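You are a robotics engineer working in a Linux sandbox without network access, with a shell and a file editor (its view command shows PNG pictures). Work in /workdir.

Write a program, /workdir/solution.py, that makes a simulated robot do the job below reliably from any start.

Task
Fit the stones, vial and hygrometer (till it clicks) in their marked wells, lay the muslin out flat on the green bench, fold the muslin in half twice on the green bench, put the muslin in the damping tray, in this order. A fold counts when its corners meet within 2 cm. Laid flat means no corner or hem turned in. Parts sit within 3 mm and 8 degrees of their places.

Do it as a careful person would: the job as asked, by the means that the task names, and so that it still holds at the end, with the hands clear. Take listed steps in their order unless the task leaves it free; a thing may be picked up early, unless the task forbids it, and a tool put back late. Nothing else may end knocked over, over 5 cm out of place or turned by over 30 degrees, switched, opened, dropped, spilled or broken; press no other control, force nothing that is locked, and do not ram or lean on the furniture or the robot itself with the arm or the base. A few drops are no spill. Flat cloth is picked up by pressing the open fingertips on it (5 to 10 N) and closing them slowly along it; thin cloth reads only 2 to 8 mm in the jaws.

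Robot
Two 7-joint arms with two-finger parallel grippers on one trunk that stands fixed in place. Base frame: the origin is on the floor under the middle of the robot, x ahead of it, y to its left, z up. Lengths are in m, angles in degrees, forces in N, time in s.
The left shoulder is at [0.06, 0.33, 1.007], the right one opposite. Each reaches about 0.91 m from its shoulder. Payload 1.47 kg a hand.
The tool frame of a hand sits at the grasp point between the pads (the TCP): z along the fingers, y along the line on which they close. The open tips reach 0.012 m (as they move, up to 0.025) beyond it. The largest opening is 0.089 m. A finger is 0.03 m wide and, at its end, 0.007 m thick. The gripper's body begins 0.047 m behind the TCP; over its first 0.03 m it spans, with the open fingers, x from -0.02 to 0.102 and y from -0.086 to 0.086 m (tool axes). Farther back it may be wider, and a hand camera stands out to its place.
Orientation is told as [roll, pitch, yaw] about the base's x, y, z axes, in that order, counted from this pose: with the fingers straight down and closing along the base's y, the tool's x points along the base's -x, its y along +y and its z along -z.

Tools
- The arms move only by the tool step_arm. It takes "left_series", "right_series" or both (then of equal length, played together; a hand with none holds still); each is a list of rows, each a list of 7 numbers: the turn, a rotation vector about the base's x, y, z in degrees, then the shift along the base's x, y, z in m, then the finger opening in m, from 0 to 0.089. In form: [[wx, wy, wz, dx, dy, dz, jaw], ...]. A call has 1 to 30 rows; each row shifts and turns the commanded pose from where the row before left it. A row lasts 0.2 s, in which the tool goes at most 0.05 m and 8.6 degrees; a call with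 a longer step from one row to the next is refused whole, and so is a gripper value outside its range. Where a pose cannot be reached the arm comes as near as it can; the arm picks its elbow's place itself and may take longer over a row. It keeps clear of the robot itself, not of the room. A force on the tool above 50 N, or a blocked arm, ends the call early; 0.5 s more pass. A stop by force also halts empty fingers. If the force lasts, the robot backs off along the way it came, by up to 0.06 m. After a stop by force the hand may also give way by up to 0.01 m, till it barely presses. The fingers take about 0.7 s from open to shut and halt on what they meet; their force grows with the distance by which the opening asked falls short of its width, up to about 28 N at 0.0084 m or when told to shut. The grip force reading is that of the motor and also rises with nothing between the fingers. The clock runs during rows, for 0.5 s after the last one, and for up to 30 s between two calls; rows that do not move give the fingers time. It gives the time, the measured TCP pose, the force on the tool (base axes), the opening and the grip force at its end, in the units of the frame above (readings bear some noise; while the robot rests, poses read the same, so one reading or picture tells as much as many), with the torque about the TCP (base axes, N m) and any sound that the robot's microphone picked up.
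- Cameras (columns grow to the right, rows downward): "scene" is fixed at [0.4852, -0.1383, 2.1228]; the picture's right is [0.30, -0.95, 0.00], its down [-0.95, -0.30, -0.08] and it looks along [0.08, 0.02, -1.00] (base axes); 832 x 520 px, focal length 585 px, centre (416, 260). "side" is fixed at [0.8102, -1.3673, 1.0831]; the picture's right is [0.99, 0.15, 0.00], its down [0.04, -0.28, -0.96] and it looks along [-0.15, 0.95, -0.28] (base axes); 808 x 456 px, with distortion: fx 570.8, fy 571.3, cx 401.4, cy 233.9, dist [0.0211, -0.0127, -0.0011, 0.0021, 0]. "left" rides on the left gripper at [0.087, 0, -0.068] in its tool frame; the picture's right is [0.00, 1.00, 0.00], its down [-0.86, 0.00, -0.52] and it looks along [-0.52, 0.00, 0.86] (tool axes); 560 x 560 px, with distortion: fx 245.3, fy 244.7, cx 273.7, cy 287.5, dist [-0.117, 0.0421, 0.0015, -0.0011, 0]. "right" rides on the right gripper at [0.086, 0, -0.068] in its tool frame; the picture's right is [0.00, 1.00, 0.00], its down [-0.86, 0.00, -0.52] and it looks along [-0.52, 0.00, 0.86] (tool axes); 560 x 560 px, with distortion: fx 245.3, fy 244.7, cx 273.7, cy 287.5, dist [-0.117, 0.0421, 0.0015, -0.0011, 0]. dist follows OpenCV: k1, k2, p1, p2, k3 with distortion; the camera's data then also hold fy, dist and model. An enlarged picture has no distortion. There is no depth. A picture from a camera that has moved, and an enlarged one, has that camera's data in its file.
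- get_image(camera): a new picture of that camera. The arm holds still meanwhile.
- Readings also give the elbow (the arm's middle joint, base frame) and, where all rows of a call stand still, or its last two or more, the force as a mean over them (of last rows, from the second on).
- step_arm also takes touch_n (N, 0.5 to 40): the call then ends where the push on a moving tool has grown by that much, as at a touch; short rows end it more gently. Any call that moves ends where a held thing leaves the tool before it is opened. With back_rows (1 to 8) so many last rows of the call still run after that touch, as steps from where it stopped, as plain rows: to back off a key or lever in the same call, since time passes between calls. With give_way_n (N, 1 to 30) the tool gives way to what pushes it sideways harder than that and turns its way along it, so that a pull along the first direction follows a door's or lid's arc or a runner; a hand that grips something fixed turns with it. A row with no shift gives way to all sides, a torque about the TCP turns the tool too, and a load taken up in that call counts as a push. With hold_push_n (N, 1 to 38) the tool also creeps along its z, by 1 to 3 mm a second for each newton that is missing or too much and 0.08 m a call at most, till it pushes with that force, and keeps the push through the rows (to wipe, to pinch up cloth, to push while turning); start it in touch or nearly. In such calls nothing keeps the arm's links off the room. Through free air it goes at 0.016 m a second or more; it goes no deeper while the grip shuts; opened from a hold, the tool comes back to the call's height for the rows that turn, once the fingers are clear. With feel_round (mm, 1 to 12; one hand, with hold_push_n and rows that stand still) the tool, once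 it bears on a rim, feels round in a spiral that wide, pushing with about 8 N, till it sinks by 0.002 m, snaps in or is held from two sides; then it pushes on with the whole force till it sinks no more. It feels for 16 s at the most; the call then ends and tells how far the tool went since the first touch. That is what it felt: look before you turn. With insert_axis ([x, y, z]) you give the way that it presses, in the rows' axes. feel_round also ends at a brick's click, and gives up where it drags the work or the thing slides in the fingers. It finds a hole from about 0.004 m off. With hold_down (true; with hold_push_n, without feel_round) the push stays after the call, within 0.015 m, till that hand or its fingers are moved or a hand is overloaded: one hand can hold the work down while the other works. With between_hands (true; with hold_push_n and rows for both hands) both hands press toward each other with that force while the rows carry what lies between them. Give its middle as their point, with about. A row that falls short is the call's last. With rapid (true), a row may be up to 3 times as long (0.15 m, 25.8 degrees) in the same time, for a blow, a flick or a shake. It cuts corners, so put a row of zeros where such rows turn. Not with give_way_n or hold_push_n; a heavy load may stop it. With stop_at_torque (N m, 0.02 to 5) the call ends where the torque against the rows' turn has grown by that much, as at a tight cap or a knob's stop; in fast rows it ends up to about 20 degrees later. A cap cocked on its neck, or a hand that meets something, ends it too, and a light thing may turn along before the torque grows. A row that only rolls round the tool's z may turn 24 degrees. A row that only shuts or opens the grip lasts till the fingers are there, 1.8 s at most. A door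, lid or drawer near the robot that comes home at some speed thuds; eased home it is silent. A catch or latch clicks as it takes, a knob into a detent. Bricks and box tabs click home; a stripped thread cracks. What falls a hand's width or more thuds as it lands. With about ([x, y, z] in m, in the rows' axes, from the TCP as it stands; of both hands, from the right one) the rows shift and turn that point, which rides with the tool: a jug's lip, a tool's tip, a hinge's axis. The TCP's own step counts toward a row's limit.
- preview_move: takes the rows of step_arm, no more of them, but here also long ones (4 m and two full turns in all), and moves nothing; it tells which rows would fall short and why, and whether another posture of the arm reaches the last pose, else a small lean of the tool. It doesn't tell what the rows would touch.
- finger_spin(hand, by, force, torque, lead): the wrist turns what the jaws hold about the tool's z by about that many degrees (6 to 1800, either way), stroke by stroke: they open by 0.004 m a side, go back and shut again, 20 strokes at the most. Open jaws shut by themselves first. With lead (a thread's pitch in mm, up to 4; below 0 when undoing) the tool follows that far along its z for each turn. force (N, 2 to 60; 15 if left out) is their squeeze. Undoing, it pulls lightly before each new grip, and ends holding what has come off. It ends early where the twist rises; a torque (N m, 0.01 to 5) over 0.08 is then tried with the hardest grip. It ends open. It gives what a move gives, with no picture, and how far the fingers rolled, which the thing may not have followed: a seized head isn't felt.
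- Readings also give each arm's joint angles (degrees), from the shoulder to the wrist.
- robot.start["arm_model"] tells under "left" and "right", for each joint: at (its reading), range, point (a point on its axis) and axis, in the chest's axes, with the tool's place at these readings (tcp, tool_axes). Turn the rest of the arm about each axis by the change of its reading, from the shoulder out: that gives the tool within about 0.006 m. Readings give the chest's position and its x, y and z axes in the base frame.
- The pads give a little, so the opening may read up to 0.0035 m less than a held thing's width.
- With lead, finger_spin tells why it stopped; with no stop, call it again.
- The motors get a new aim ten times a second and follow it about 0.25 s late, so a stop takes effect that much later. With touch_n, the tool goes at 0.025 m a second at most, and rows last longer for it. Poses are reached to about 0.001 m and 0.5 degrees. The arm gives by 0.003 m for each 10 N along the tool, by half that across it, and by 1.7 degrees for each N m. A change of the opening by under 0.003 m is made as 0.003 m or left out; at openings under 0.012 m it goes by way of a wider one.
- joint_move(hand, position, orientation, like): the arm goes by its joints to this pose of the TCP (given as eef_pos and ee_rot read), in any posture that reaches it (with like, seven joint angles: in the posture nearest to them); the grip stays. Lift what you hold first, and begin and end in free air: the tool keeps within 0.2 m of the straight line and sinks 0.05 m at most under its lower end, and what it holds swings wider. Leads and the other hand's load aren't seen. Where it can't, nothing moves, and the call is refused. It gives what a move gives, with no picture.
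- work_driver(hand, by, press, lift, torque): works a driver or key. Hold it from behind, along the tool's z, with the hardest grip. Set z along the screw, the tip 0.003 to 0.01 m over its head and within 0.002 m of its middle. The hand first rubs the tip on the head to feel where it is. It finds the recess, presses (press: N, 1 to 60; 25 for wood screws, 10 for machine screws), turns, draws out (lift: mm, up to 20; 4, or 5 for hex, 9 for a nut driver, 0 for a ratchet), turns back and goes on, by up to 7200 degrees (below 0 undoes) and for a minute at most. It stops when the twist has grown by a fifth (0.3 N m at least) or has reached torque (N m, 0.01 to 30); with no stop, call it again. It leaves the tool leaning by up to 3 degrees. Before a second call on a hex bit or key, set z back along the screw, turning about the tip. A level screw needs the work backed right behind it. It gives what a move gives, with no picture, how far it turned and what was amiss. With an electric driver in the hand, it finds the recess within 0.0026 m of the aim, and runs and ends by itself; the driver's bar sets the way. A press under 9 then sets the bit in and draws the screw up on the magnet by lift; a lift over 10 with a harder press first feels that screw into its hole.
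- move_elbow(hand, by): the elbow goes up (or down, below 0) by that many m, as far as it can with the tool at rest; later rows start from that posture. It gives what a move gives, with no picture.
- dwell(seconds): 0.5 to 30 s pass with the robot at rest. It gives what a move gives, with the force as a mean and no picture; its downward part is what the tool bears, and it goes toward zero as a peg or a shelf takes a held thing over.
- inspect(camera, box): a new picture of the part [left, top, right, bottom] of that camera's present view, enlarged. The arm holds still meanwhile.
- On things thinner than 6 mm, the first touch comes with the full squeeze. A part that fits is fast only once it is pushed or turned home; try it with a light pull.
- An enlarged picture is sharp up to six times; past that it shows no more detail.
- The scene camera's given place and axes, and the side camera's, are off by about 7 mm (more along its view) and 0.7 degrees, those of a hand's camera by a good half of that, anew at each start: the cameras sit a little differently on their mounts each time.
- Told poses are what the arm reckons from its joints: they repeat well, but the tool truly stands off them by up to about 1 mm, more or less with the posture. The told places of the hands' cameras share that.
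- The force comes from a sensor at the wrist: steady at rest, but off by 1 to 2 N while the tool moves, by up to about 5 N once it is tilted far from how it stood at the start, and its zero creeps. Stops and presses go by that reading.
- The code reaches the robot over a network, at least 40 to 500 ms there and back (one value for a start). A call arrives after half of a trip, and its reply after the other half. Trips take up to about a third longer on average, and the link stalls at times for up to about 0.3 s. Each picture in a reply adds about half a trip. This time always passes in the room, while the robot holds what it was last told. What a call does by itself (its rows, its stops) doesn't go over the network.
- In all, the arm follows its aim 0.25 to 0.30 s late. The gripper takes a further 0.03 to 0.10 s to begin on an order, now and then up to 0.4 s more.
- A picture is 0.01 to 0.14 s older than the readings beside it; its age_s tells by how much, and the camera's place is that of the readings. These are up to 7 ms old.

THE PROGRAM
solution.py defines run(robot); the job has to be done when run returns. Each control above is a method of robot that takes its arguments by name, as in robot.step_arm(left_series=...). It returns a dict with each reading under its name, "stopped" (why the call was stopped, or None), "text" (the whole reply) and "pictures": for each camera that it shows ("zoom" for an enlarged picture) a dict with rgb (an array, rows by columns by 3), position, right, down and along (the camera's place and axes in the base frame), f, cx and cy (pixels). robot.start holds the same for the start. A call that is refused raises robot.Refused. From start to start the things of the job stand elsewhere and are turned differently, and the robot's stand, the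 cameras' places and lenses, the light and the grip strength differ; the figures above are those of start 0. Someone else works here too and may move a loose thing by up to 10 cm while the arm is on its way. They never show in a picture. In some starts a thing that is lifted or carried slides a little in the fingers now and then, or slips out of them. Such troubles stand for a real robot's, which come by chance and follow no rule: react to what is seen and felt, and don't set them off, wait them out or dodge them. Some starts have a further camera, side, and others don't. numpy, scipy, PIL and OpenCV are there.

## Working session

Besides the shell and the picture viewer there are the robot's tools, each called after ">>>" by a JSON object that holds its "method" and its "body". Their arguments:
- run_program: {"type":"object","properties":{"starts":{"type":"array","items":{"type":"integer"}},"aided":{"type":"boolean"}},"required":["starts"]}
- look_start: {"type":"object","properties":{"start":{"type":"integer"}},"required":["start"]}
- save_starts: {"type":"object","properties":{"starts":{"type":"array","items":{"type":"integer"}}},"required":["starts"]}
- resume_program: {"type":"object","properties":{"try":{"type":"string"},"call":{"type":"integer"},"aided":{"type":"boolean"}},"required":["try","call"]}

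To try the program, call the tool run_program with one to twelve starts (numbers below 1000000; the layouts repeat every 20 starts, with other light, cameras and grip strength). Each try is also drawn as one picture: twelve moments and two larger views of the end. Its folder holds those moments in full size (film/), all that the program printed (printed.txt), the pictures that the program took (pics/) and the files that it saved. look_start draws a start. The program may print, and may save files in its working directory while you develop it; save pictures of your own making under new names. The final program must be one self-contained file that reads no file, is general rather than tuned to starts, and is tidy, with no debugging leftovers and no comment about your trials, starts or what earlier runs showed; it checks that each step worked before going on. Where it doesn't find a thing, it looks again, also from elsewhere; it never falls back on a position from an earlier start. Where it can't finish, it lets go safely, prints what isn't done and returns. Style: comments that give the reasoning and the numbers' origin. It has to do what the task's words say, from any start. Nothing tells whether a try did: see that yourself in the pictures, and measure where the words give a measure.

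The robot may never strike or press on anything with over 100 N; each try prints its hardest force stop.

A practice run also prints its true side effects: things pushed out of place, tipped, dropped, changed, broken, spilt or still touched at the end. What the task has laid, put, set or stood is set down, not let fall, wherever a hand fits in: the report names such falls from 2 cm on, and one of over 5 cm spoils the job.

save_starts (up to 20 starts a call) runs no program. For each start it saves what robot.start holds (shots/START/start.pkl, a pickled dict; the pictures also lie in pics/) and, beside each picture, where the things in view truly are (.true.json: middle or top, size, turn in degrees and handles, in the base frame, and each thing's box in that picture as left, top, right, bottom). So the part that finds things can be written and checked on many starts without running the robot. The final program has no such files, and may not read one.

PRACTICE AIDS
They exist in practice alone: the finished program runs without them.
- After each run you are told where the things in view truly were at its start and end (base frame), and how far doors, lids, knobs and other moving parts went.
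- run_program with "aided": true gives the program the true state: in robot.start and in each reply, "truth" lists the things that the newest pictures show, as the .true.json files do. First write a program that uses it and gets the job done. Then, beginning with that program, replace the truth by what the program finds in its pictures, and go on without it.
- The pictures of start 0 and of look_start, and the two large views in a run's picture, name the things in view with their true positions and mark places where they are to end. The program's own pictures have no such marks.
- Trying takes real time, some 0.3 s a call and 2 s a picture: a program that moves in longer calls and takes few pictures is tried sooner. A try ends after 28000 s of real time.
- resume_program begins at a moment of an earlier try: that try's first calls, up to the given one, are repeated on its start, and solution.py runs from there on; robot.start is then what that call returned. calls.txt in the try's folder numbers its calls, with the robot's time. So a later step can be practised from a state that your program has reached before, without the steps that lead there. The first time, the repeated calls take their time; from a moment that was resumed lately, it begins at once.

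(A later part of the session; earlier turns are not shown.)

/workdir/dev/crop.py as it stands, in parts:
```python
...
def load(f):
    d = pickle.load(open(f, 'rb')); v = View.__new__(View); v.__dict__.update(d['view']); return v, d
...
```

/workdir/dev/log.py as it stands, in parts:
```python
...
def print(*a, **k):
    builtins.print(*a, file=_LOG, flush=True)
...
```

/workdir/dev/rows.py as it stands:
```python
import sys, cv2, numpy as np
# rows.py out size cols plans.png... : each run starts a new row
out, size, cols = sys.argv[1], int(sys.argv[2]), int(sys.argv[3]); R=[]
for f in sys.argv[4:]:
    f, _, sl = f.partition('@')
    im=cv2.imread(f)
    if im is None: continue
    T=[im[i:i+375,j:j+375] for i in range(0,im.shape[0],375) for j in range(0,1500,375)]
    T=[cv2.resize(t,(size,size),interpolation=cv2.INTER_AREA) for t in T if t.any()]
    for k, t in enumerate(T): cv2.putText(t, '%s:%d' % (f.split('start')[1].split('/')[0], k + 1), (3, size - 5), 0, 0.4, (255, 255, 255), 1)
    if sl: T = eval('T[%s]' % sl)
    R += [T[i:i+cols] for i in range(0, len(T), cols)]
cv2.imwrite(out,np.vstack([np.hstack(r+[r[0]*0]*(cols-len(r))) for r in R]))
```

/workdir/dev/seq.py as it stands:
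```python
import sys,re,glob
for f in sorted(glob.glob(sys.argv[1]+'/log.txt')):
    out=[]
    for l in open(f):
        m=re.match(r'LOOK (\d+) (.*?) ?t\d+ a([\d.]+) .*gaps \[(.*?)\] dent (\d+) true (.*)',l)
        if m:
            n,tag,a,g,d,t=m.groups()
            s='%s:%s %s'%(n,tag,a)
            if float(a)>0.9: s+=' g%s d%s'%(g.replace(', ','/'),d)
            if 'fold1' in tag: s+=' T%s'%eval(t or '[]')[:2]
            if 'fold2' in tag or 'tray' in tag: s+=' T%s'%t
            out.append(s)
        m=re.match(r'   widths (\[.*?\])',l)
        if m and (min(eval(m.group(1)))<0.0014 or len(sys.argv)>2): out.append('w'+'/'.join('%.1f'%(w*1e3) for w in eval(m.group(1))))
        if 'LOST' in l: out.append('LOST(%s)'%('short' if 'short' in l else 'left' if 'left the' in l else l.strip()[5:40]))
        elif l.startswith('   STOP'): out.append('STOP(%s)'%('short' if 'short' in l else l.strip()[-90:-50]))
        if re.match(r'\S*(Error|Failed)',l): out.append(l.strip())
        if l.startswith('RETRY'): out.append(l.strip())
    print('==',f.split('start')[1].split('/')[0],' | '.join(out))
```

View /workdir/v/m.png

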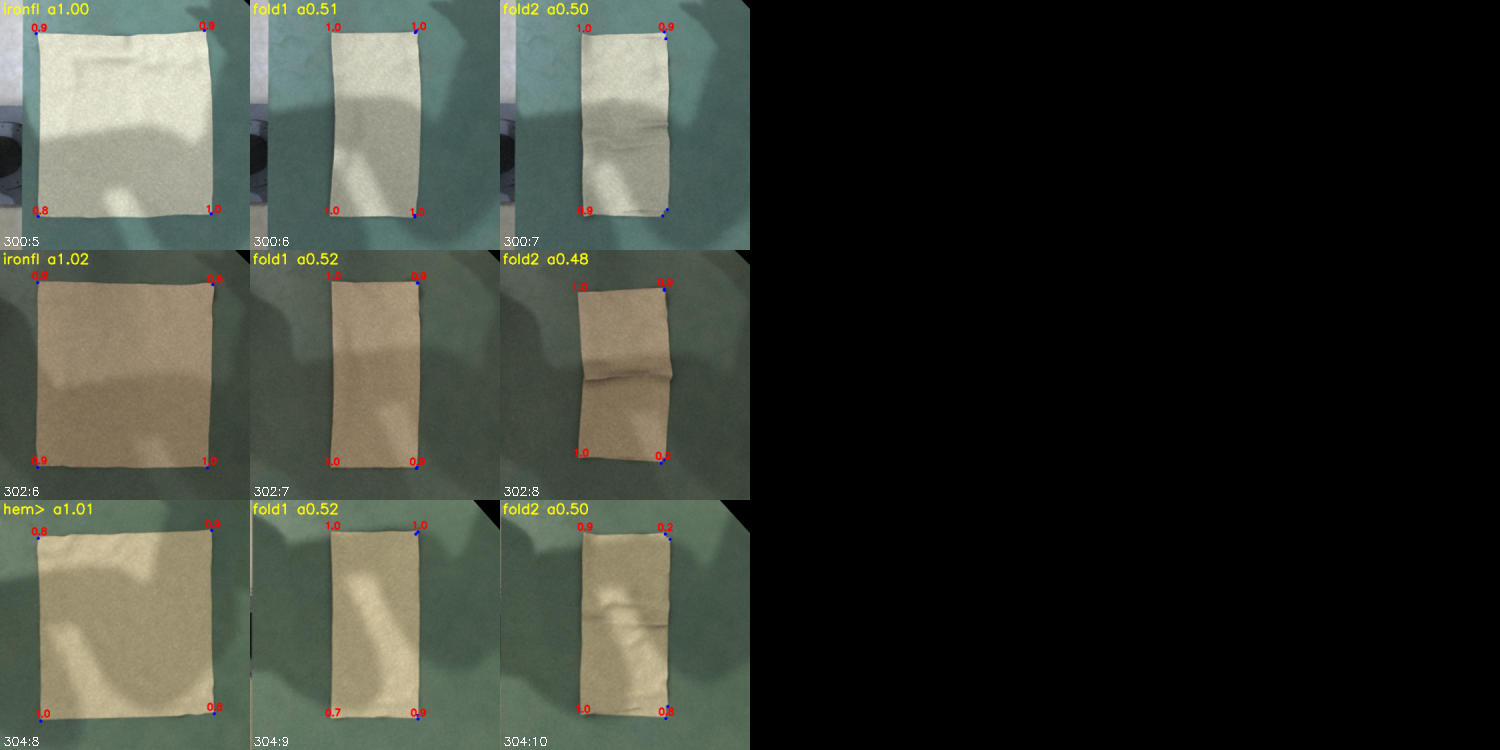

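```bash
cd /workdir; for s in 300 302 304 305 309 310; do echo == $s; sed -n '/fold1/,$p' runs/022_start$s/log.txt | grep -E 'widths|LOOK' | cut -c1-150; done; for d in runs/020_start105 runs/020_start107; do echo == $d;  sed -n '/fold1/,$p' $d/log.txt | grep -E 'widths|LOOK' | cut -c1-150; done; grep -n "def fold" -A32 runs/020_start105/solution.py | sed -n 1,80p
```

```text
== 300
LOOK 6 fold1 t439 a0.51 0.5 size [167, 168, 355, 353] gaps [0, 6, 7, 0] dent 4 true [3, 4, 352, 355, 355, 358]
   widths [0.0019] [[0.486, 0.089]] [180]
LOOK 7 fold2 t465 a0.50 0.49 size [168, 169, 345, 355] gaps [1, 13, 5, 3] dent 2 true [13, 15, 329, 341, 342, 354]
== 302
LOOK 7 fold1 t422 a0.52 0.5 size [167, 171, 358, 358] gaps [1, 5, 5, 0] dent 4 true [2, 10, 351, 353, 355, 357]
   widths [0.0024] [[0.469, 0.09]] [180]
LOOK 8 fold2 t450 a0.48 0.47 size [171, 171, 317, 339] gaps [0, 13, 10, 0] dent 7 true [10, 10, 322, 327, 330, 335]
== 304
LOOK 9 fold1 t622 a0.52 0.51 size [169, 169, 356, 360] gaps [0, 4, 3, 0] dent 2 true [5, 7, 349, 352, 356, 359]
   widths [0.0021] [[0.469, 0.036]] [180]
LOOK 10 fold2 t654 a0.50 0.48 size [168, 169, 354, 344] gaps [2, 3, 8, 1] dent 2 true [14, 23, 321, 331, 344, 354]
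== 305
LOOK 12 fold1 t596 a0.51 0.51 size [169, 169, 351, 360] gaps [0, 7, 6, 0] dent 3 true [4, 11, 344, 348, 355, 359]
   widths [0.0029] [[0.467, 0.101]] [180]
LOOK 13 fold2 t621 a0.50 0.51 size [170, 168, 349, 348] gaps [0, 5, 3, 2] dent 2 true [3, 9, 334, 337, 343, 346]
== 309
LOOK 7 fold1 t450 a0.51 0.5 size [178, 172, 341, 336] gaps [3, 5, 6, 0] dent 2 true [4, 8, 328, 331, 335, 338]
   widths [0.0021] [[0.473, 0.151]] [178]
LOOK 8 fold2 t476 a0.49 0.48 size [179, 172, 318, 333] gaps [5, 8, 6, 0] dent 3 true [12, 21, 304, 315, 323, 334]
== 310
LOOK 14 fold1 t536 a0.52 0.52 size [179, 179, 338, 338] gaps [1, 6, 2, 3] dent 2 true [4, 6, 327, 329, 330, 332]
   widths [0.0024] [[0.475, 0.034]] [179]
LOOK 15 fold2 t564 a0.49 0.49 size [181, 179, 331, 315] gaps [1, 11, 6, 2] dent 4 true [4, 4, 319, 320, 322, 323]
== runs/020_start105
LOOK 10 fold1 t480 a0.28 0.26 size [185, 169, 184, 182] gaps [5, 8, 14, 1] dent 2 true [5, 15, 18, 24, 26, 28]
LOOK 11 fold2 t482 a0.28 0.26 size [185, 169, 184, 181] gaps [5, 9, 14, 1] dent 3 true [5, 15, 18, 24, 26, 28]
   widths [0.002] [[0.427, 0.158]] [222]
LOOK 12 one t509 a0.24 0.21 size [194, 120, 225, 207] gaps [61, 6, 13, 0] dent 27 true [23, 36, 71, 74, 79, 86]
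   widths [0.0071] [[0.607, 0.347]] [116]
LOOK 13 one t537 a0.21 0.2 size [162, 129, 327, 127] gaps [1, 49, 36, 1] dent 37 true [43, 50, 72, 79, 98, 106]
   widths [0.002] [[0.563, 0.225]] [82]
LOOK 14 one t563 a0.30 0.28 size [154, 167, 341, 130] gaps [0, 0, 74, 10] dent 47 true [67, 120, 140, 171, 177, 288]
   widths [0.0036, 0.0024] [[0.566, 0.303], [0.546, 0.041]] [288, 133]
LOOK 15 rough> t595 a0.43 0.39 size [126, 275, 364, 166] gaps [15, 1, 2, 60] dent 74 true [124, 181, 199, 260, 316, 326]
   widths [0.0008, 0.0024] [[0.567, 0.181], [0.706, -0.049]] [246, 221]
LOOK 16  t619 a0.45 0.41 size [122, 285, 351, 178] gaps [10, 0, 0, 72] dent 57 true [108, 197, 203, 266, 300, 317]
   widths [0.0015, 0.0036] [[0.549, 0.183], [0.695, -0.025]] [251, 202]
LOOK 17 rough< t655 a0.73 0.69 size [215, 334, 288, 344] gaps [13, 7, 19, 35] dent 27 true [171, 274, 291, 302, 345, 381]
   widths [0.002, 0.002] [[0.525, 0.214], [0.344, 0.022]] [132, 132]
LOOK 18 hem< t691 a0.60 0.57 size [246, 235, 275, 412] gaps [48, 10, 76, 2] dent 37 true [119, 144, 202, 213, 299, 332]
   widths [0.002, 0.002] [[0.435, 0.233], [0.526, -0.007]] [201, 201]
LOOK 19 hem> t728 a0.99 0.94 size [333, 324, 357, 343] gaps [11, 7, 21, 5] dent 8 true [295, 314, 331, 332, 431, 467]
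LOOK 20 ironfl t744 a1.00 0.95 size [331, 331, 356, 344] gaps [11, 6, 21, 5] dent 7 true [303, 314, 330, 331, 436, 467]
LOOK 21 ironfl t762 a1.00 0.95 size [332, 332, 357, 344] gaps [11, 7, 22, 5] dent 7 true [303, 313, 330, 331, 436, 466]
LOOK 22 ironnr t778 a1.02 0.96 size [333, 332, 355, 350] gaps [4, 4, 22, 5] dent 4 true [302, 312, 334, 342, 445, 465]
   widths [0.0024, 0.002] [[0.73, 0.222], [0.723, -0.051]] [178, 178]
LOOK 23 hem> t816 a1.00 0.94 size [327, 332, 348, 349] gaps [6, 2, 20, 8] dent 6 true [301, 313, 328, 341, 434, 472]
LOOK 24 ironfl t832 a1.00 0.95 size [327, 336, 349, 349] gaps [6, 2, 21, 7] dent 5 true [302, 313, 329, 343, 436, 472]
LOOK 25 ironfl t848 a1.00 0.95 size [328, 336, 348, 350] gaps [6, 1, 21, 8] dent 5 true [303, 313, 329, 343, 437, 472]
LOOK 26 ironnl t864 a1.01 0.97 size [328, 334, 347, 355] gaps [5, 4, 19, 0] dent 4 true [310, 310, 334, 352, 436, 485]
   widths [0.002, 0.002] [[0.726, 0.221], [0.721, -0.047]] [179, 179]
LOOK 27 hem> t902 a1.02 0.97 size [326, 340, 353, 355] gaps [5, 3, 23, 0] dent 3 true [308, 311, 327, 350, 440, 475]
LOOK 28 ironfl t919 a1.03 0.97 size [331, 340, 350, 356] gaps [5, 5, 21, 0] dent 4 true [309, 313, 332, 350, 444, 477]
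LOOK 29 ironfl t936 a1.03 0.97 size [333, 339, 352, 353] gaps [5, 5, 21, 1] dent 4 true [307, 312, 332, 350, 441, 477]
   widths [0.002, 0.0024] [[0.734, 0.26], [0.746, -0.013]] [183, 183]
LOOK 30 hem> t973 a1.03 0.97 size [330, 336, 351, 358] gaps [5, 8, 20, 0] dent 3 true [307, 317, 331, 350, 443, 478]
LOOK 31 ironfl t991 a1.03 0.97 size [331, 337, 353, 355] gaps [5, 8, 21, 1] dent 3 true [307, 315, 333, 350, 443, 478]
LOOK 32 ironfl t1007 a1.03 0.97 size [332, 337, 353, 354] gaps [5, 8, 21, 1] dent 3 true [305, 312, 333, 350, 440, 478]
LOOK 33 ironfr t1023 a1.03 0.96 size [331, 335, 353, 356] gaps [5, 4, 20, 1] dent 4 true [307, 319, 332, 346, 438, 482]
   widths [0.002, 0.002] [[0.733, 0.239], [0.741, -0.037]] [181, 181]
LOOK 34  t1056 a0.33 0.32 size [99, 193, 266, 266] gaps [9, 0, 11, 50] dent 43 true [45, 87, 249, 253, 285, 289]
   widths [0.0028, 0.002] [[0.513, 0.209], [0.486, -0.016]] [136, 62]
LOOK 35 rough> t1092 a0.81 0.76 size [246, 328, 352, 313] gaps [9, 8, 33, 21] dent 23 true [260, 261, 289, 314, 360, 433]
   widths [0.002, 0.002] [[0.462, 0.234], [0.512, -0.032]] [188, 188]
LOOK 36 hem< t1128 a0.94 0.89 size [317, 333, 314, 346] gaps [0, 10, 28, 9] dent 29 true [296, 302, 311, 351, 424, 466]
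   widths [0.0024, 0.002] [[0.347, 0.247], [0.341, -0.043]] [179, 179]
LOOK 37 hem< t1166 a1.01 0.96 size [330, 335, 358, 344] gaps [1, 5, 27, 3] dent 7 true [303, 311, 321, 353, 433, 475]
LOOK 38 ironfl t1183 a1.02 0.96 size [327, 337, 351, 353] gaps [1, 1, 23, 0] dent 3 true [308, 320, 323, 350, 444, 475]
LOOK 39 ironfl t1200 a1.02 0.97 size [327, 336, 355, 352] gaps [2, 0, 22, 0] dent 3 true [305, 320, 323, 349, 442, 474]
   widths [0.002, 0.002] [[0.686, 0.269], [0.677, -0.012]] [178, 178]
LOOK 40 hem> t1236 a1.01 0.96 size [330, 332, 349, 352] gaps [13, 5, 18, 1] dent 6 true [302, 316, 328, 333, 423, 479]
LOOK 41 ironfl t1254 a1.01 0.97 size [329, 335, 351, 352] gaps [14, 5, 19, 2] dent 7 true [306, 314, 327, 335, 426, 479]
LOOK 42 ironfl t1269 a1.03 0.96 size [329, 339, 350, 359] gaps [10, 6, 20, 0] dent 4 true [307, 317, 331, 338, 435, 478]
LOOK 43 ironnr t1285 a1.01 0.97 size [330, 334, 353, 350] gaps [7, 5, 19, 0] dent 3 true [307, 313, 333, 342, 438, 476]
LOOK 44 ironnr t1301 a1.02 0.97 size [331, 333, 357, 349] gaps [2, 4, 19, 1] dent 4 true [308, 313, 334, 352, 447, 476]
   widths [0.002, 0.002] [[0.704, 0.218], [0.715, -0.053]] [182, 182]
LOOK 45 hem> t1340 a1.00 0.95 size [325, 328, 352, 353] gaps [18, 3, 19, 2] dent 5 true [304, 314, 314, 329, 409, 480]
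LOOK 46 ironfl t1357 a1.01 0.95 size [325, 333, 353, 354] gaps [18, 3, 20, 1] dent 6 true [306, 314, 315, 330, 413, 479]
LOOK 47 ironfl t1374 a1.02 0.96 size [327, 337, 353, 351] gaps [17, 2, 21, 0] dent 4 true [308, 316, 317, 331, 416, 480]
LOOK 48 ironnr t1390 a1.02 0.97 size [330, 333, 349, 356] gaps [14, 0, 20, 1] dent 3 true [307, 315, 321, 335, 422, 480]
LOOK 49 ironnr t1407 a1.02 0.97 size [327, 334, 348, 358] gaps [13, 0, 20, 1] dent 3 true [308, 315, 320, 336, 422, 480]
   widths [0.002, 0.002] [[0.708, 0.197], [0.692, -0.076]] [176, 176]
LOOK 50 hem> t1443 a1.01 0.96 size [333, 330, 351, 352] gaps [19, 2, 19, 2] dent 3 true [304, 314, 318, 329, 412, 480]
LOOK 51 ironfl t1459 a1.03 0.96 size [330, 336, 357, 351] gaps [17, 3, 20, 0] dent 5 true [308, 316, 321, 333, 421, 480]
LOOK 52 ironfl t1477 a1.03 0.97 size [330, 337, 358, 352] gaps [17, 3, 21, 0] dent 4 true [308, 316, 321, 333, 421, 480]
LOOK 53 ironnr t1495 a1.01 0.96 size [324, 332, 353, 356] gaps [16, 2, 20, 2] dent 4 true [307, 311, 318, 331, 417, 477]
LOOK 54 ironnr t1511 a1.02 0.97 size [331, 331, 353, 356] gaps [14, 2, 20, 1] dent 4 true [307, 318, 319, 336, 425, 479]
   widths [0.002, 0.002] [[0.721, 0.203], [0.694, -0.071]] [174, 174]
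LOOK 55 hem> t1549 a1.01 0.96 size [332, 330, 354, 352] gaps [17, 6, 20, 2] dent 4 true [301, 316, 318, 328, 412, 478]
== runs/020_start107
LOOK 7 fold1 t380 a0.53 0.52 size [167, 169, 360, 359] gaps [0, 2, 3, 1] dent 2 true [9, 16, 342, 345, 354, 357]
   widths [0.0019, 0.0] [[0.426, 0.252], [0.426, -0.054]] [223, 137]
LOOK 8  t406 a0.53 0.5 size [169, 165, 361, 360] gaps [1, 3, 3, 2] dent 2 true [11, 16, 343, 345, 355, 357]
   widths [0.0013, 0.0019] [[0.545, 0.242], [0.54, -0.061]] [308, 220]
LOOK 9 rough> t443 a0.22 0.21 size [219, 101, 160, 186] gaps [53, 15, 0, 13] dent 29 true [48, 85, 86, 118, 153, 194]
   widths [0.0026] [[0.532, 0.001]] [201]
LOOK 10 one t471 a0.33 0.31 size [187, 124, 237, 321] gaps [55, 0, 30, 1] dent 22 true [64, 117, 154, 174, 270, 289]
   widths [0.0019, 0.0029] [[0.621, 0.319], [0.507, 0.116]] [176, 81]
LOOK 11 rough> t508 a0.54 0.51 size [203, 178, 338, 314] gaps [10, 6, 9, 7] dent 9 true [111, 200, 233, 260, 329, 368]
   widths [0.0019, 0.0019] [[0.583, 0.272], [0.573, -0.005]] [214, 137]
LOOK 12 rough< t543 a0.99 0.94 size [326, 335, 345, 354] gaps [17, 2, 9, 19] dent 11 true [303, 319, 333, 335, 447, 465]
LOOK 13 ironnl t560 a1.00 0.96 size [324, 336, 342, 356] gaps [11, 1, 9, 4] dent 9 true [317, 325, 331, 342, 449, 481]
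LOOK 14 ironnr t578 a1.02 0.98 size [326, 335, 353, 353] gaps [0, 2, 10, 3] dent 3 true [323, 332, 342, 349, 470, 482]
LOOK 15 ironfl t596 a1.02 0.98 size [329, 336, 351, 353] gaps [0, 1, 0, 3] dent 3 true [328, 332, 348, 349, 480, 480]
   widths [0.0019, 0.0019] [[0.476, 0.245], [0.457, -0.051]] [266, 266]
LOOK 16  t632 a0.52 0.5 size [175, 177, 337, 343] gaps [0, 4, 8, 0] dent 3 true [10, 12, 327, 329, 335, 337]
1375:    def fold(self, sheet, hands, layers):
1376-        """Two hands halve the flat sheet at its side hems; one hand halves the strip at its centre.
1377-        Returns the folded sheet and its size, or None."""
1378-        handler = self.handler
1379-        for push in (8, 8, 10):
1380-            middles = (sheet.frame + np.roll(sheet.frame, -1, 0)) / 2
1381-            lines = middles[:2] - middles[2:]
1382-            k = np.argmax(abs(lines[:, 1])) if len(hands) == 2 else np.argmin(length(lines))
1383-            line = unit(lines[k]) * np.sign(lines[k, 1])
1384-            reach = (length(lines[k]) / 2 - 0.018) * (len(hands) - 1)
1385-            pinches = [Pinch(hand, middles.mean(0) + side * reach * line, left_of(line), 0.045, draw=False)
1386-                       for hand, side in zip(hands, (1, -1))]
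1387-            if not handler.arrange(pinches):
1388-                return None
1389-            if handler.pinch(pinches, sheet, layers, push, half=0.06 if len(hands) == 2 else 0.12):
1390-                end = np.array([handler.near + 0.11, handler.middle])
1391-                return handler.look() if self.drape(pinches, length(lines[1 - k]) / 2, end, np.array([-1.0, 0])) else None
1392-            before, sheet = sheet, handler.look()
1393-            if abs(sheet.size - before.size).max() > 0.01:
1394-                return None
1395-        return None
1396-
1397:    def fold_twice(self, sheet):
1398-        """Returns the muslin folded in four, or None if a fold didn't come out true."""
1399-        extent = np.sort(abs(np.diff(sheet.frame[[0, 1, 2, 3, 0]], axis=0)), 0)[2:].mean(0)
1400-        depth, width = SIDES if extent[1] > extent[0] else SIDES[::-1]
1401-        strip = self.fold(sheet, HANDS, 1)
1402-        note('fold1')  #DEV
1403-        if strip is None or not self.halved(strip, [depth / 2, width]):
1404-            return None
1405-        packet = self.fold(strip, ['right'], 2)
1406-        note('fold2')  #DEV
1407-        return packet if packet is not None and self.halved(packet, SIDES / 2) else None
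1408-
1409-    def stow(self, packet):
1410-        """Hangs the packet from its last fold, which holds all four layers, and lays it in the bay."""
1411-        handler, place = self.handler, self.place
1412-        place.see_tray()
1413-        for push in (8, 8, 10):
1414-            middles = (packet.frame + np.roll(packet.frame, -1, 0)) / 2
1415-            k = np.argmin(middles[:, 0])
1416-            across = middles[k - 2] - middles[k]
1417-            pinch = Pinch('right', middles[k] + (STOW + 0.017) * unit(across), across, 0.034)
1418-            if handler.arrange([pinch]) and handler.pinch([pinch], packet, 2, push):
1419-                break
1420-            packet = handler.look()
1421-        else:
1422-            return False
1423-        # The hand leans ahead: never toward the vial, nor toward its own shoulder.
1424-        tray = place.tray
1425-        bay = tray.xy(BAY_MIDDLE)
1426-        ahead = max(tray.frame[0], -tray.frame[0], -tray.frame[1], key=lambda way: way @ (bay - SHOULDER['right'][:2]))
1427-        pinch.floor = BAY_Z
1428-        return self.drape([pinch], length(across), bay + 0.08 * ahead, ahead, run=0.185, floor=BAY_Z, clear=0.08)
1429-
```

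```bash
cd /workdir; python dev/rows.py v/m.png 187 8 runs/022_start301/plans.png runs/022_start303/plans.png runs/022_start306/plans.png;  python dev/seq.py 'runs/022_start30[136]' x
```

```text
== 301 1: 0.16 | w3.2 | 2:one 0.22 | 3: 0.21 | w4.4/2.0 | 4:rough> 0.39 | w2.0/2.0 | STOP(short) | LOST(short) | 5: 0.36 | w10.4/2.4 | 6:rough> 0.43 | w2.4/2.0 | 7:rough< 0.53 | w2.4/3.2 | 8:rough< 0.57 | w2.0/2.7 | 9:hem> 0.60 | w2.0/2.4 | 10:hem> 0.62 | w2.0 | 11:one 0.48 | w2.0/2.0 | 12:rough< 0.53 | w2.7/2.7 | 13:rough< 0.54 | w3.2/2.0 | 14:rough> 0.74 | w2.0/2.0 | 15:hem< 0.96 g6/27/8/14 d13 | 16:ironfr 0.98 g5/29/6/14 d16 | w2.0/2.0 | <run_path>.Failed: the muslin would not lie flat
== 303 1: 0.16 | w2.4 | 2:one 0.36 | w3.2/1.9 | 3:rough< 0.37 | w2.9/1.9 | 4:rough> 0.41 | w2.9/1.6 | 5:rough> 0.45 | w4.0/2.4 | 6:rough< 0.57 | w3.2/2.9 | 7:rough< 0.67 | w2.4/1.9 | 8:hem> 0.90 | w1.9/1.9 | 9:hem< 0.94 g1/15/1/4 d15 | w2.4/1.9 | 10:hem> 0.84 | w2.4/1.9 | 11:hem< 0.82 | w2.4/1.9 | 12:hem< 0.83 | w1.6 | 13:one 0.47 | w2.9/9.1 | 14:rough> 0.47 | w1.9/2.4 | 15:rough< 0.47 | w2.9/2.9 | 16:rough< 0.46 | w1.9 | <run_path>.Failed: the muslin would not lie flat
== 306 1: 0.18 | w2.0 | 2:one 0.33 | w2.8/2.4 | 3:rough< 0.51 | w2.0/2.4 | 4:rough> 0.45 | STOP(short) | w2.0/2.4 | 5:rough> 0.73 | w3.6/1.6 | 6:hem< 0.88 | w2.0/2.0 | 7:hem> 0.91 g9/5/0/17 d8 | STOP(short) | w1.6/2.0 | 8:hem> 0.94 g3/7/0/13 d3 | 9:ironnl 0.92 g2/7/0/13 d2 | 10:ironnl 0.92 g2/8/0/10 d3 | STOP(short) | w2.0/2.0 | 11:hem> 0.94 g6/6/0/12 d3 | 12:ironnl 0.94 g4/6/0/13 d2 | 13:ironnl 0.93 g3/6/0/12 d2 | w2.0/2.0 | 14:hem< 0.82 | w2.0 | 15:one 0.34 | w2.8/2.0 | 16:rough< 0.46 | w3.6/3.6 | <run_path>.Failed: the muslin would not lie flat
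```

View /workdir/v/m.png

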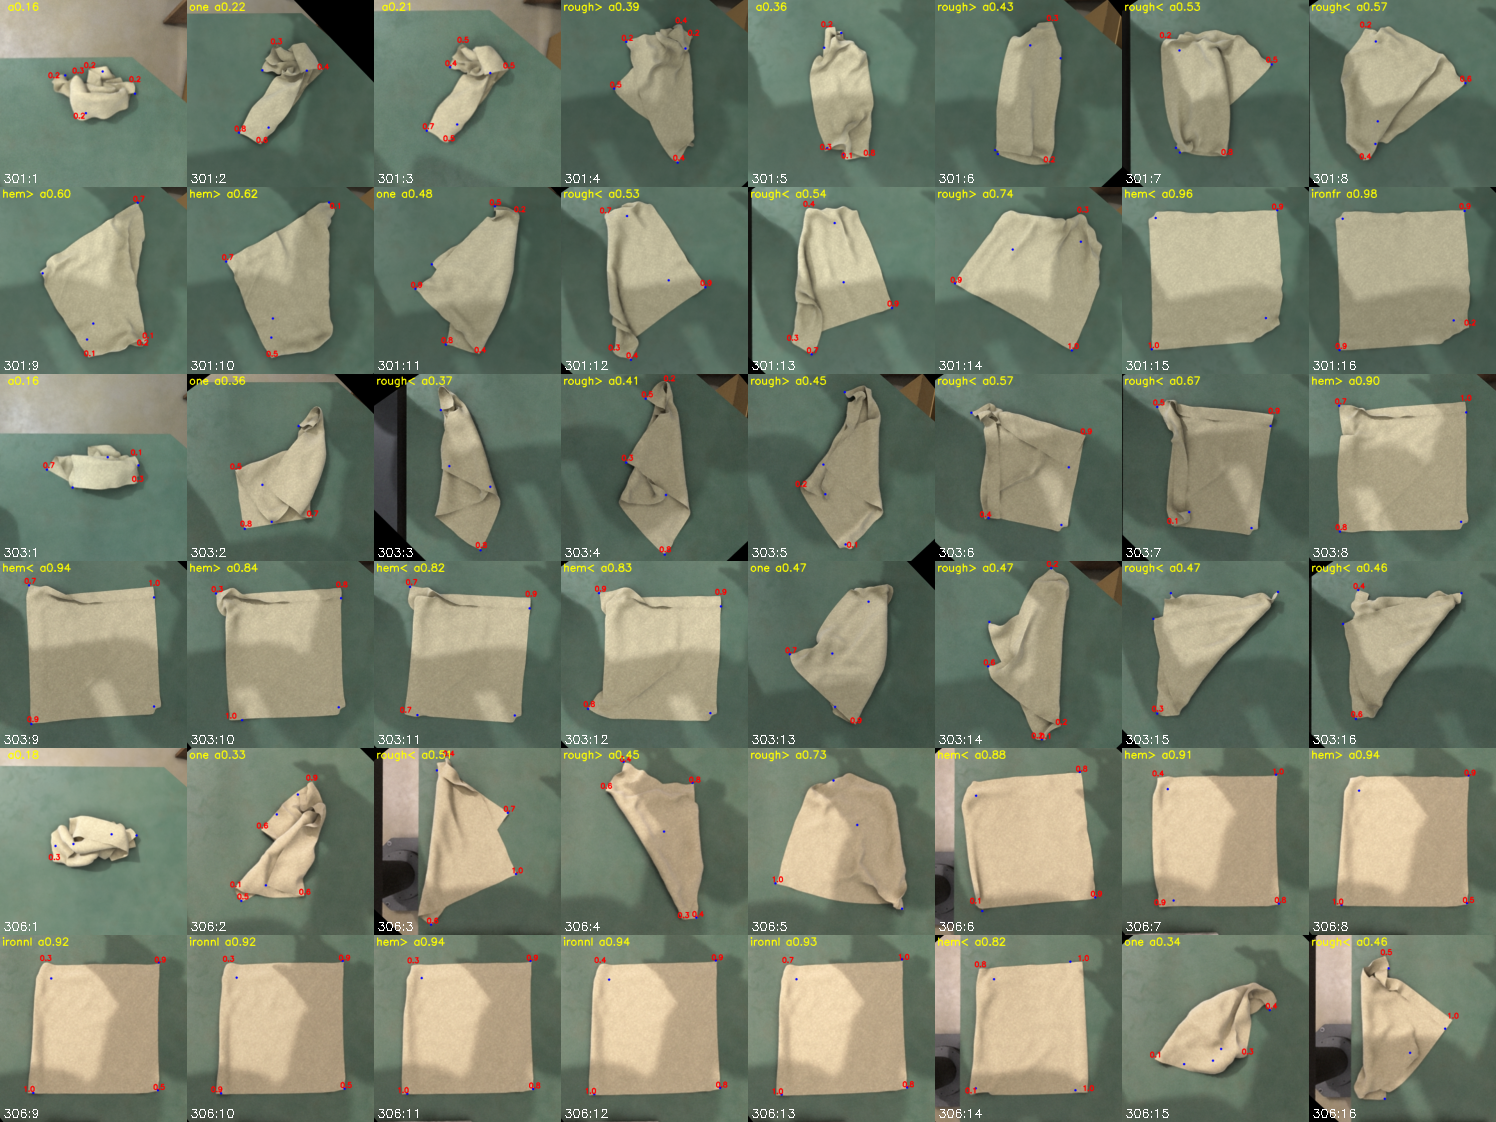

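```bash
cd /workdir; cat dev/mock.py; cat dev/crop.py; ls runs/*/look*.pkl | cut -d/ -f2 | cut -d_ -f1 | uniq -c; sed -n 1,181p src/b_eyes.py | grep -n "class \|def \|self.mount\|self.tool" ; grep -n "class Workplace" -A75 src/f_fit.py
```

```text
import os, sys, glob, pickle, traceback
src = open('solution.py').read(); os.makedirs('/tmp/mock', exist_ok=True)
looks = {f[5:-4]: pickle.load(open(f, 'rb'))['outline'] for f in sorted(glob.glob('runs/016*/look*.pkl') + glob.glob(sys.argv[1] + '/look*.pkl' if len(sys.argv) > 1 else 'none'))}
start = pickle.load(open('shots/7/start.pkl', 'rb')); os.chdir('/tmp/mock')
exec(src)
import builtins
SKIP, INSET, BACK, STOW = 0.008, 0.014, False, 0.005
class Robot:
    class Refused(Exception): pass
    def __init__(s):
        s.start = start; s.r = dict(start); s.t = 0; s.short = []
    def step_arm(s, touch_n=None, hold_push_n=None, **series):
        r = dict(s.r, stopped=None, text='')
        for k, rows in series.items():
            h = k.split('_')[0]; p = np.array(r[h + '_eef_pos']); R = Rotation.from_euler('xyz', r[h + '_ee_rot'], degrees=True)
            assert len(rows) <= 30
            for n, row in enumerate(rows):
                assert length(row[3:6]) <= 0.05 and length(row[:3]) <= 8.6 and np.isfinite(row).all(), row
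                p = p + row[3:6]; R = Rotation.from_rotvec(row[:3], degrees=True) * R
                q = Pose.from_axes(p, R.as_matrix() @ FINGERS_DOWN, 0, 0)
                if spare_reach(h, q) < 0.003: s.short.append((h, p.round(2), q.lean.round(), round(spare_reach(h, q), 3)))
                r[h + '_width'] = max(row[6], 0.004)
                if touch_n and (p[2] < 0.756 or (len(series) == 2 and n == 6)): r['stopped'] = 'touch'; break
            r[h + '_eef_pos'] = p; r[h + '_ee_rot'] = R.as_euler('xyz', degrees=True)
        s.r = r; return r
def make(mid=None):
    robot = Robot(); place = Workplace(robot)
    place.bench = np.array([[0.19, -0.77], [0.97, -0.77], [0.97, 0.18], [0.74, 0.41], [0.19, 0.41]]); place.tray = Tray(0.39, -0.42, 163)
    place.see_tray = lambda: None
    h = Handler(place); h.shift_seen = lambda *a: np.zeros(2)
    return robot, h
for name, outline in looks.items():
    robot, h = make(); sheet = Sheet(outline); f = Flattener(h)
    h.look_at('right', sheet.centre); what = ''
    try:
        if sheet.open > 0.93 and sheet.flat_within(0.028):
            for k in range(4): f.iron(sheet, k)
            what += 'mend ' if f.mend(sheet, False) and f.mend(sheet, True) else 'NOMEND '
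            strip = Sheet(looks['016_start2/look2']); packet = Sheet(looks['016_start2/look3']); seq = iter([strip, packet])
            def look(): s = next(seq); h.look_at('right', s.centre); return s
            h.look = look; F = Folder(h); F.halved = lambda *a: True
            what += ' fold %s' % (F.fold_twice(sheet) is not None) + ' stow %s' % F.stow(packet)
        else:
            pair = f.best_pair(sheet)
            if pair: f.lay(pair[0], sheet, pair[1]); what += ('hem ' if pair[1] else 'rough ') + str([(p.middle.round(2).tolist(), round(p.yaw)) for p in pair[0]])
            else: what += 'one'
            f.drag_out(sheet)
    except Exception: builtins.print(traceback.format_exc()); break
    builtins.print(name[4:], '%.2f' % sheet.open, what, 'SHORT %d %s' % (len(robot.short), min(robot.short, key=lambda s: s[3])) if robot.short else '')
import sys, pickle, numpy as np, cv2
exec(open('src/a_arms.py').read()); exec(open('src/b_eyes.py').read()); exec(open('src/g_sheet.py').read())
def load(f):
    d = pickle.load(open(f, 'rb')); v = View.__new__(View); v.__dict__.update(d['view']); return v, d
if __name__ == '__main__':
    R = []
    for run, k, looks in (('017_start7', None, (2, 3, 4, 5, 8)), ('017_start3', None, (4, 5, 6, 7, 8)), ('017_start0', None, (3, 5, 6, 7, 8)), ('017_start1', None, (3, 4, 5, 7, 8))):
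        row = []
        v, d = load(f'runs/{run}/look{looks[-1]}.pkl'); C = np.array(d['truth']['own_corners']); k = C[:, 2].argmax()
        if run[-1] in '01': k = np.argmax(C[:, 1] - C[:, 0])
        for i in looks:
            v, d = load(f'runs/{run}/look{i}.pkl'); p = np.array(d['truth']['own_corners'][k])
            plan = Map(p[:2], 0.06, 0.0004); im = plan.draw(v, p[2])[0]
            cv2.circle(im, (150, 150), 3, (0, 0, 255), -1); im = np.ascontiguousarray(im[::-1])
            cv2.putText(im, '%s %d z%.3f' % (run[-1], i, p[2]), (4, 16), 0, 0.6, (255, 255, 0), 1); row.append(im)
        R.append(np.hstack(row))
    cv2.imwrite('v/c.png', np.vstack(R)[..., ::-1])
     40 006
      4 015
      3 016
     57 017
      4 018
      2 019
    345 020
    157 022
9:class View:
13:    def __init__(self, picture, tool, mount, white):
14:        self.picture, self.tool, self.white, self.rgb = picture, tool, white, picture['rgb']
23:    def mounted(self, mount):
24:        return View(self.picture, self.tool, mount, self.white)
26:    def pixel(self, points):
35:    def holds(self, pixels, margin=1):
39:    def hit(self, pixels, z):
46:    def cast(self, points, z):
52:class Map:
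55:    def __init__(self, centre, half, cell):
61:    def xy(self, cells):
64:    def cells(self, xy):
67:    def draw(self, view, z):
72:    def tints(self, view, z, blur=1.0, shade=1.0):
79:    def region(self, polygon):
83:    def outlines(self, mask):
89:def sample(image, pixels):
93:def tints(rgb, blur):
100:def area(outline):
104:def hull(points):
108:def depth_in(polygon, xy):
113:class Eyes:
116:    def __init__(self, arms):
117:        self.arms, self.mount, self.white, self.lens = arms, {hand: np.zeros(6) for hand in HANDS}, {}, {}
119:    def look(self, hand, box=None):
132:        return View(picture, self.arms.pose(hand), self.mount[hand], self.white[hand])
134:    def zoom(self, hand, point, half):
139:        view = View(told, tool, self.mount[hand], None)
145:    def pose_to_see(self, hand, camera, target, yaw=None):
155:    def mount_by_fingers(self, hand, views):
170:        def cost(shift):
180:        self.mount[hand] = np.r_[best.x, 0, 0, 0]
```

```bash
cd /workdir; for f in dev/x[1-7].py; do echo "## $f"; grep -n "#\|\"\"\"" $f | head -5 | cut -c1-160; done; grep -B4 "LOOK 10 fold1" runs/020_start105/log.txt | cut -c1-160; python - <<'E'
import pickle
d=pickle.load(open('runs/022_start300/look6.pkl','rb'))
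print(d['truth']); print({k:(v if k not in('rgb','picture','tool') else '..') for k,v in d['view'].items()})
E
```

```text
## dev/x1.py
8:        a, b = C[1], C[2]                      # far edge, from the right corner
## dev/x2.py
## dev/x3.py
## dev/x4.py
## dev/x5.py
## dev/x6.py
## dev/x7.py
   excess [[4.0, 9.0], [4.0, 9.0]]
   shift right [-3.  0.] 0.95
   STOP 454.5 stopped in row 6 (right hand): the force on the tool changed by as much as was asked; the commanded pose now lies on the row's line, as far along 
   widths [0.0048] [[0.487, 0.101]] [180]
LOOK 10 fold1 t480 a0.28 0.26 size [185, 169, 184, 182] gaps [5, 8, 14, 1] dent 2 true [5, 15, 18, 24, 26, 28]
{'name': 'muslin', 'centre': [0.491, 0.09, 0.732], 'corners': [[0.565, -0.088, 0.731], [0.568, 0.27, 0.731], [0.403, 0.263, 0.739], [0.401, -0.085, 0.734]], 'top_z': 0.746, 'own_corners': [[0.565, -0.088, 0.731], [0.565, -0.085, 0.731], [0.568, 0.27, 0.731], [0.566, 0.267, 0.732]], 'lies_open': 0.5}
{'picture': '..', 'tool': '..', 'white': [np.float32(-0.2667179), np.float32(0.045086384), np.float32(4.7522326)], 'rgb': '..', 'at': array([0.4572262 , 0.05921193, 1.23210374]), 'axes': array([[ 0.68992961, -0.7237504 ,  0.01410472],
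       [-0.70512278, -0.66763319,  0.23899473],
       [-0.16354563, -0.17482514, -0.97089308]]), 'focal': array([360., 360.]), 'centre': array([276.3, 446.2]), 'dist': array([0., 0., 0., 0., 0.])}
```

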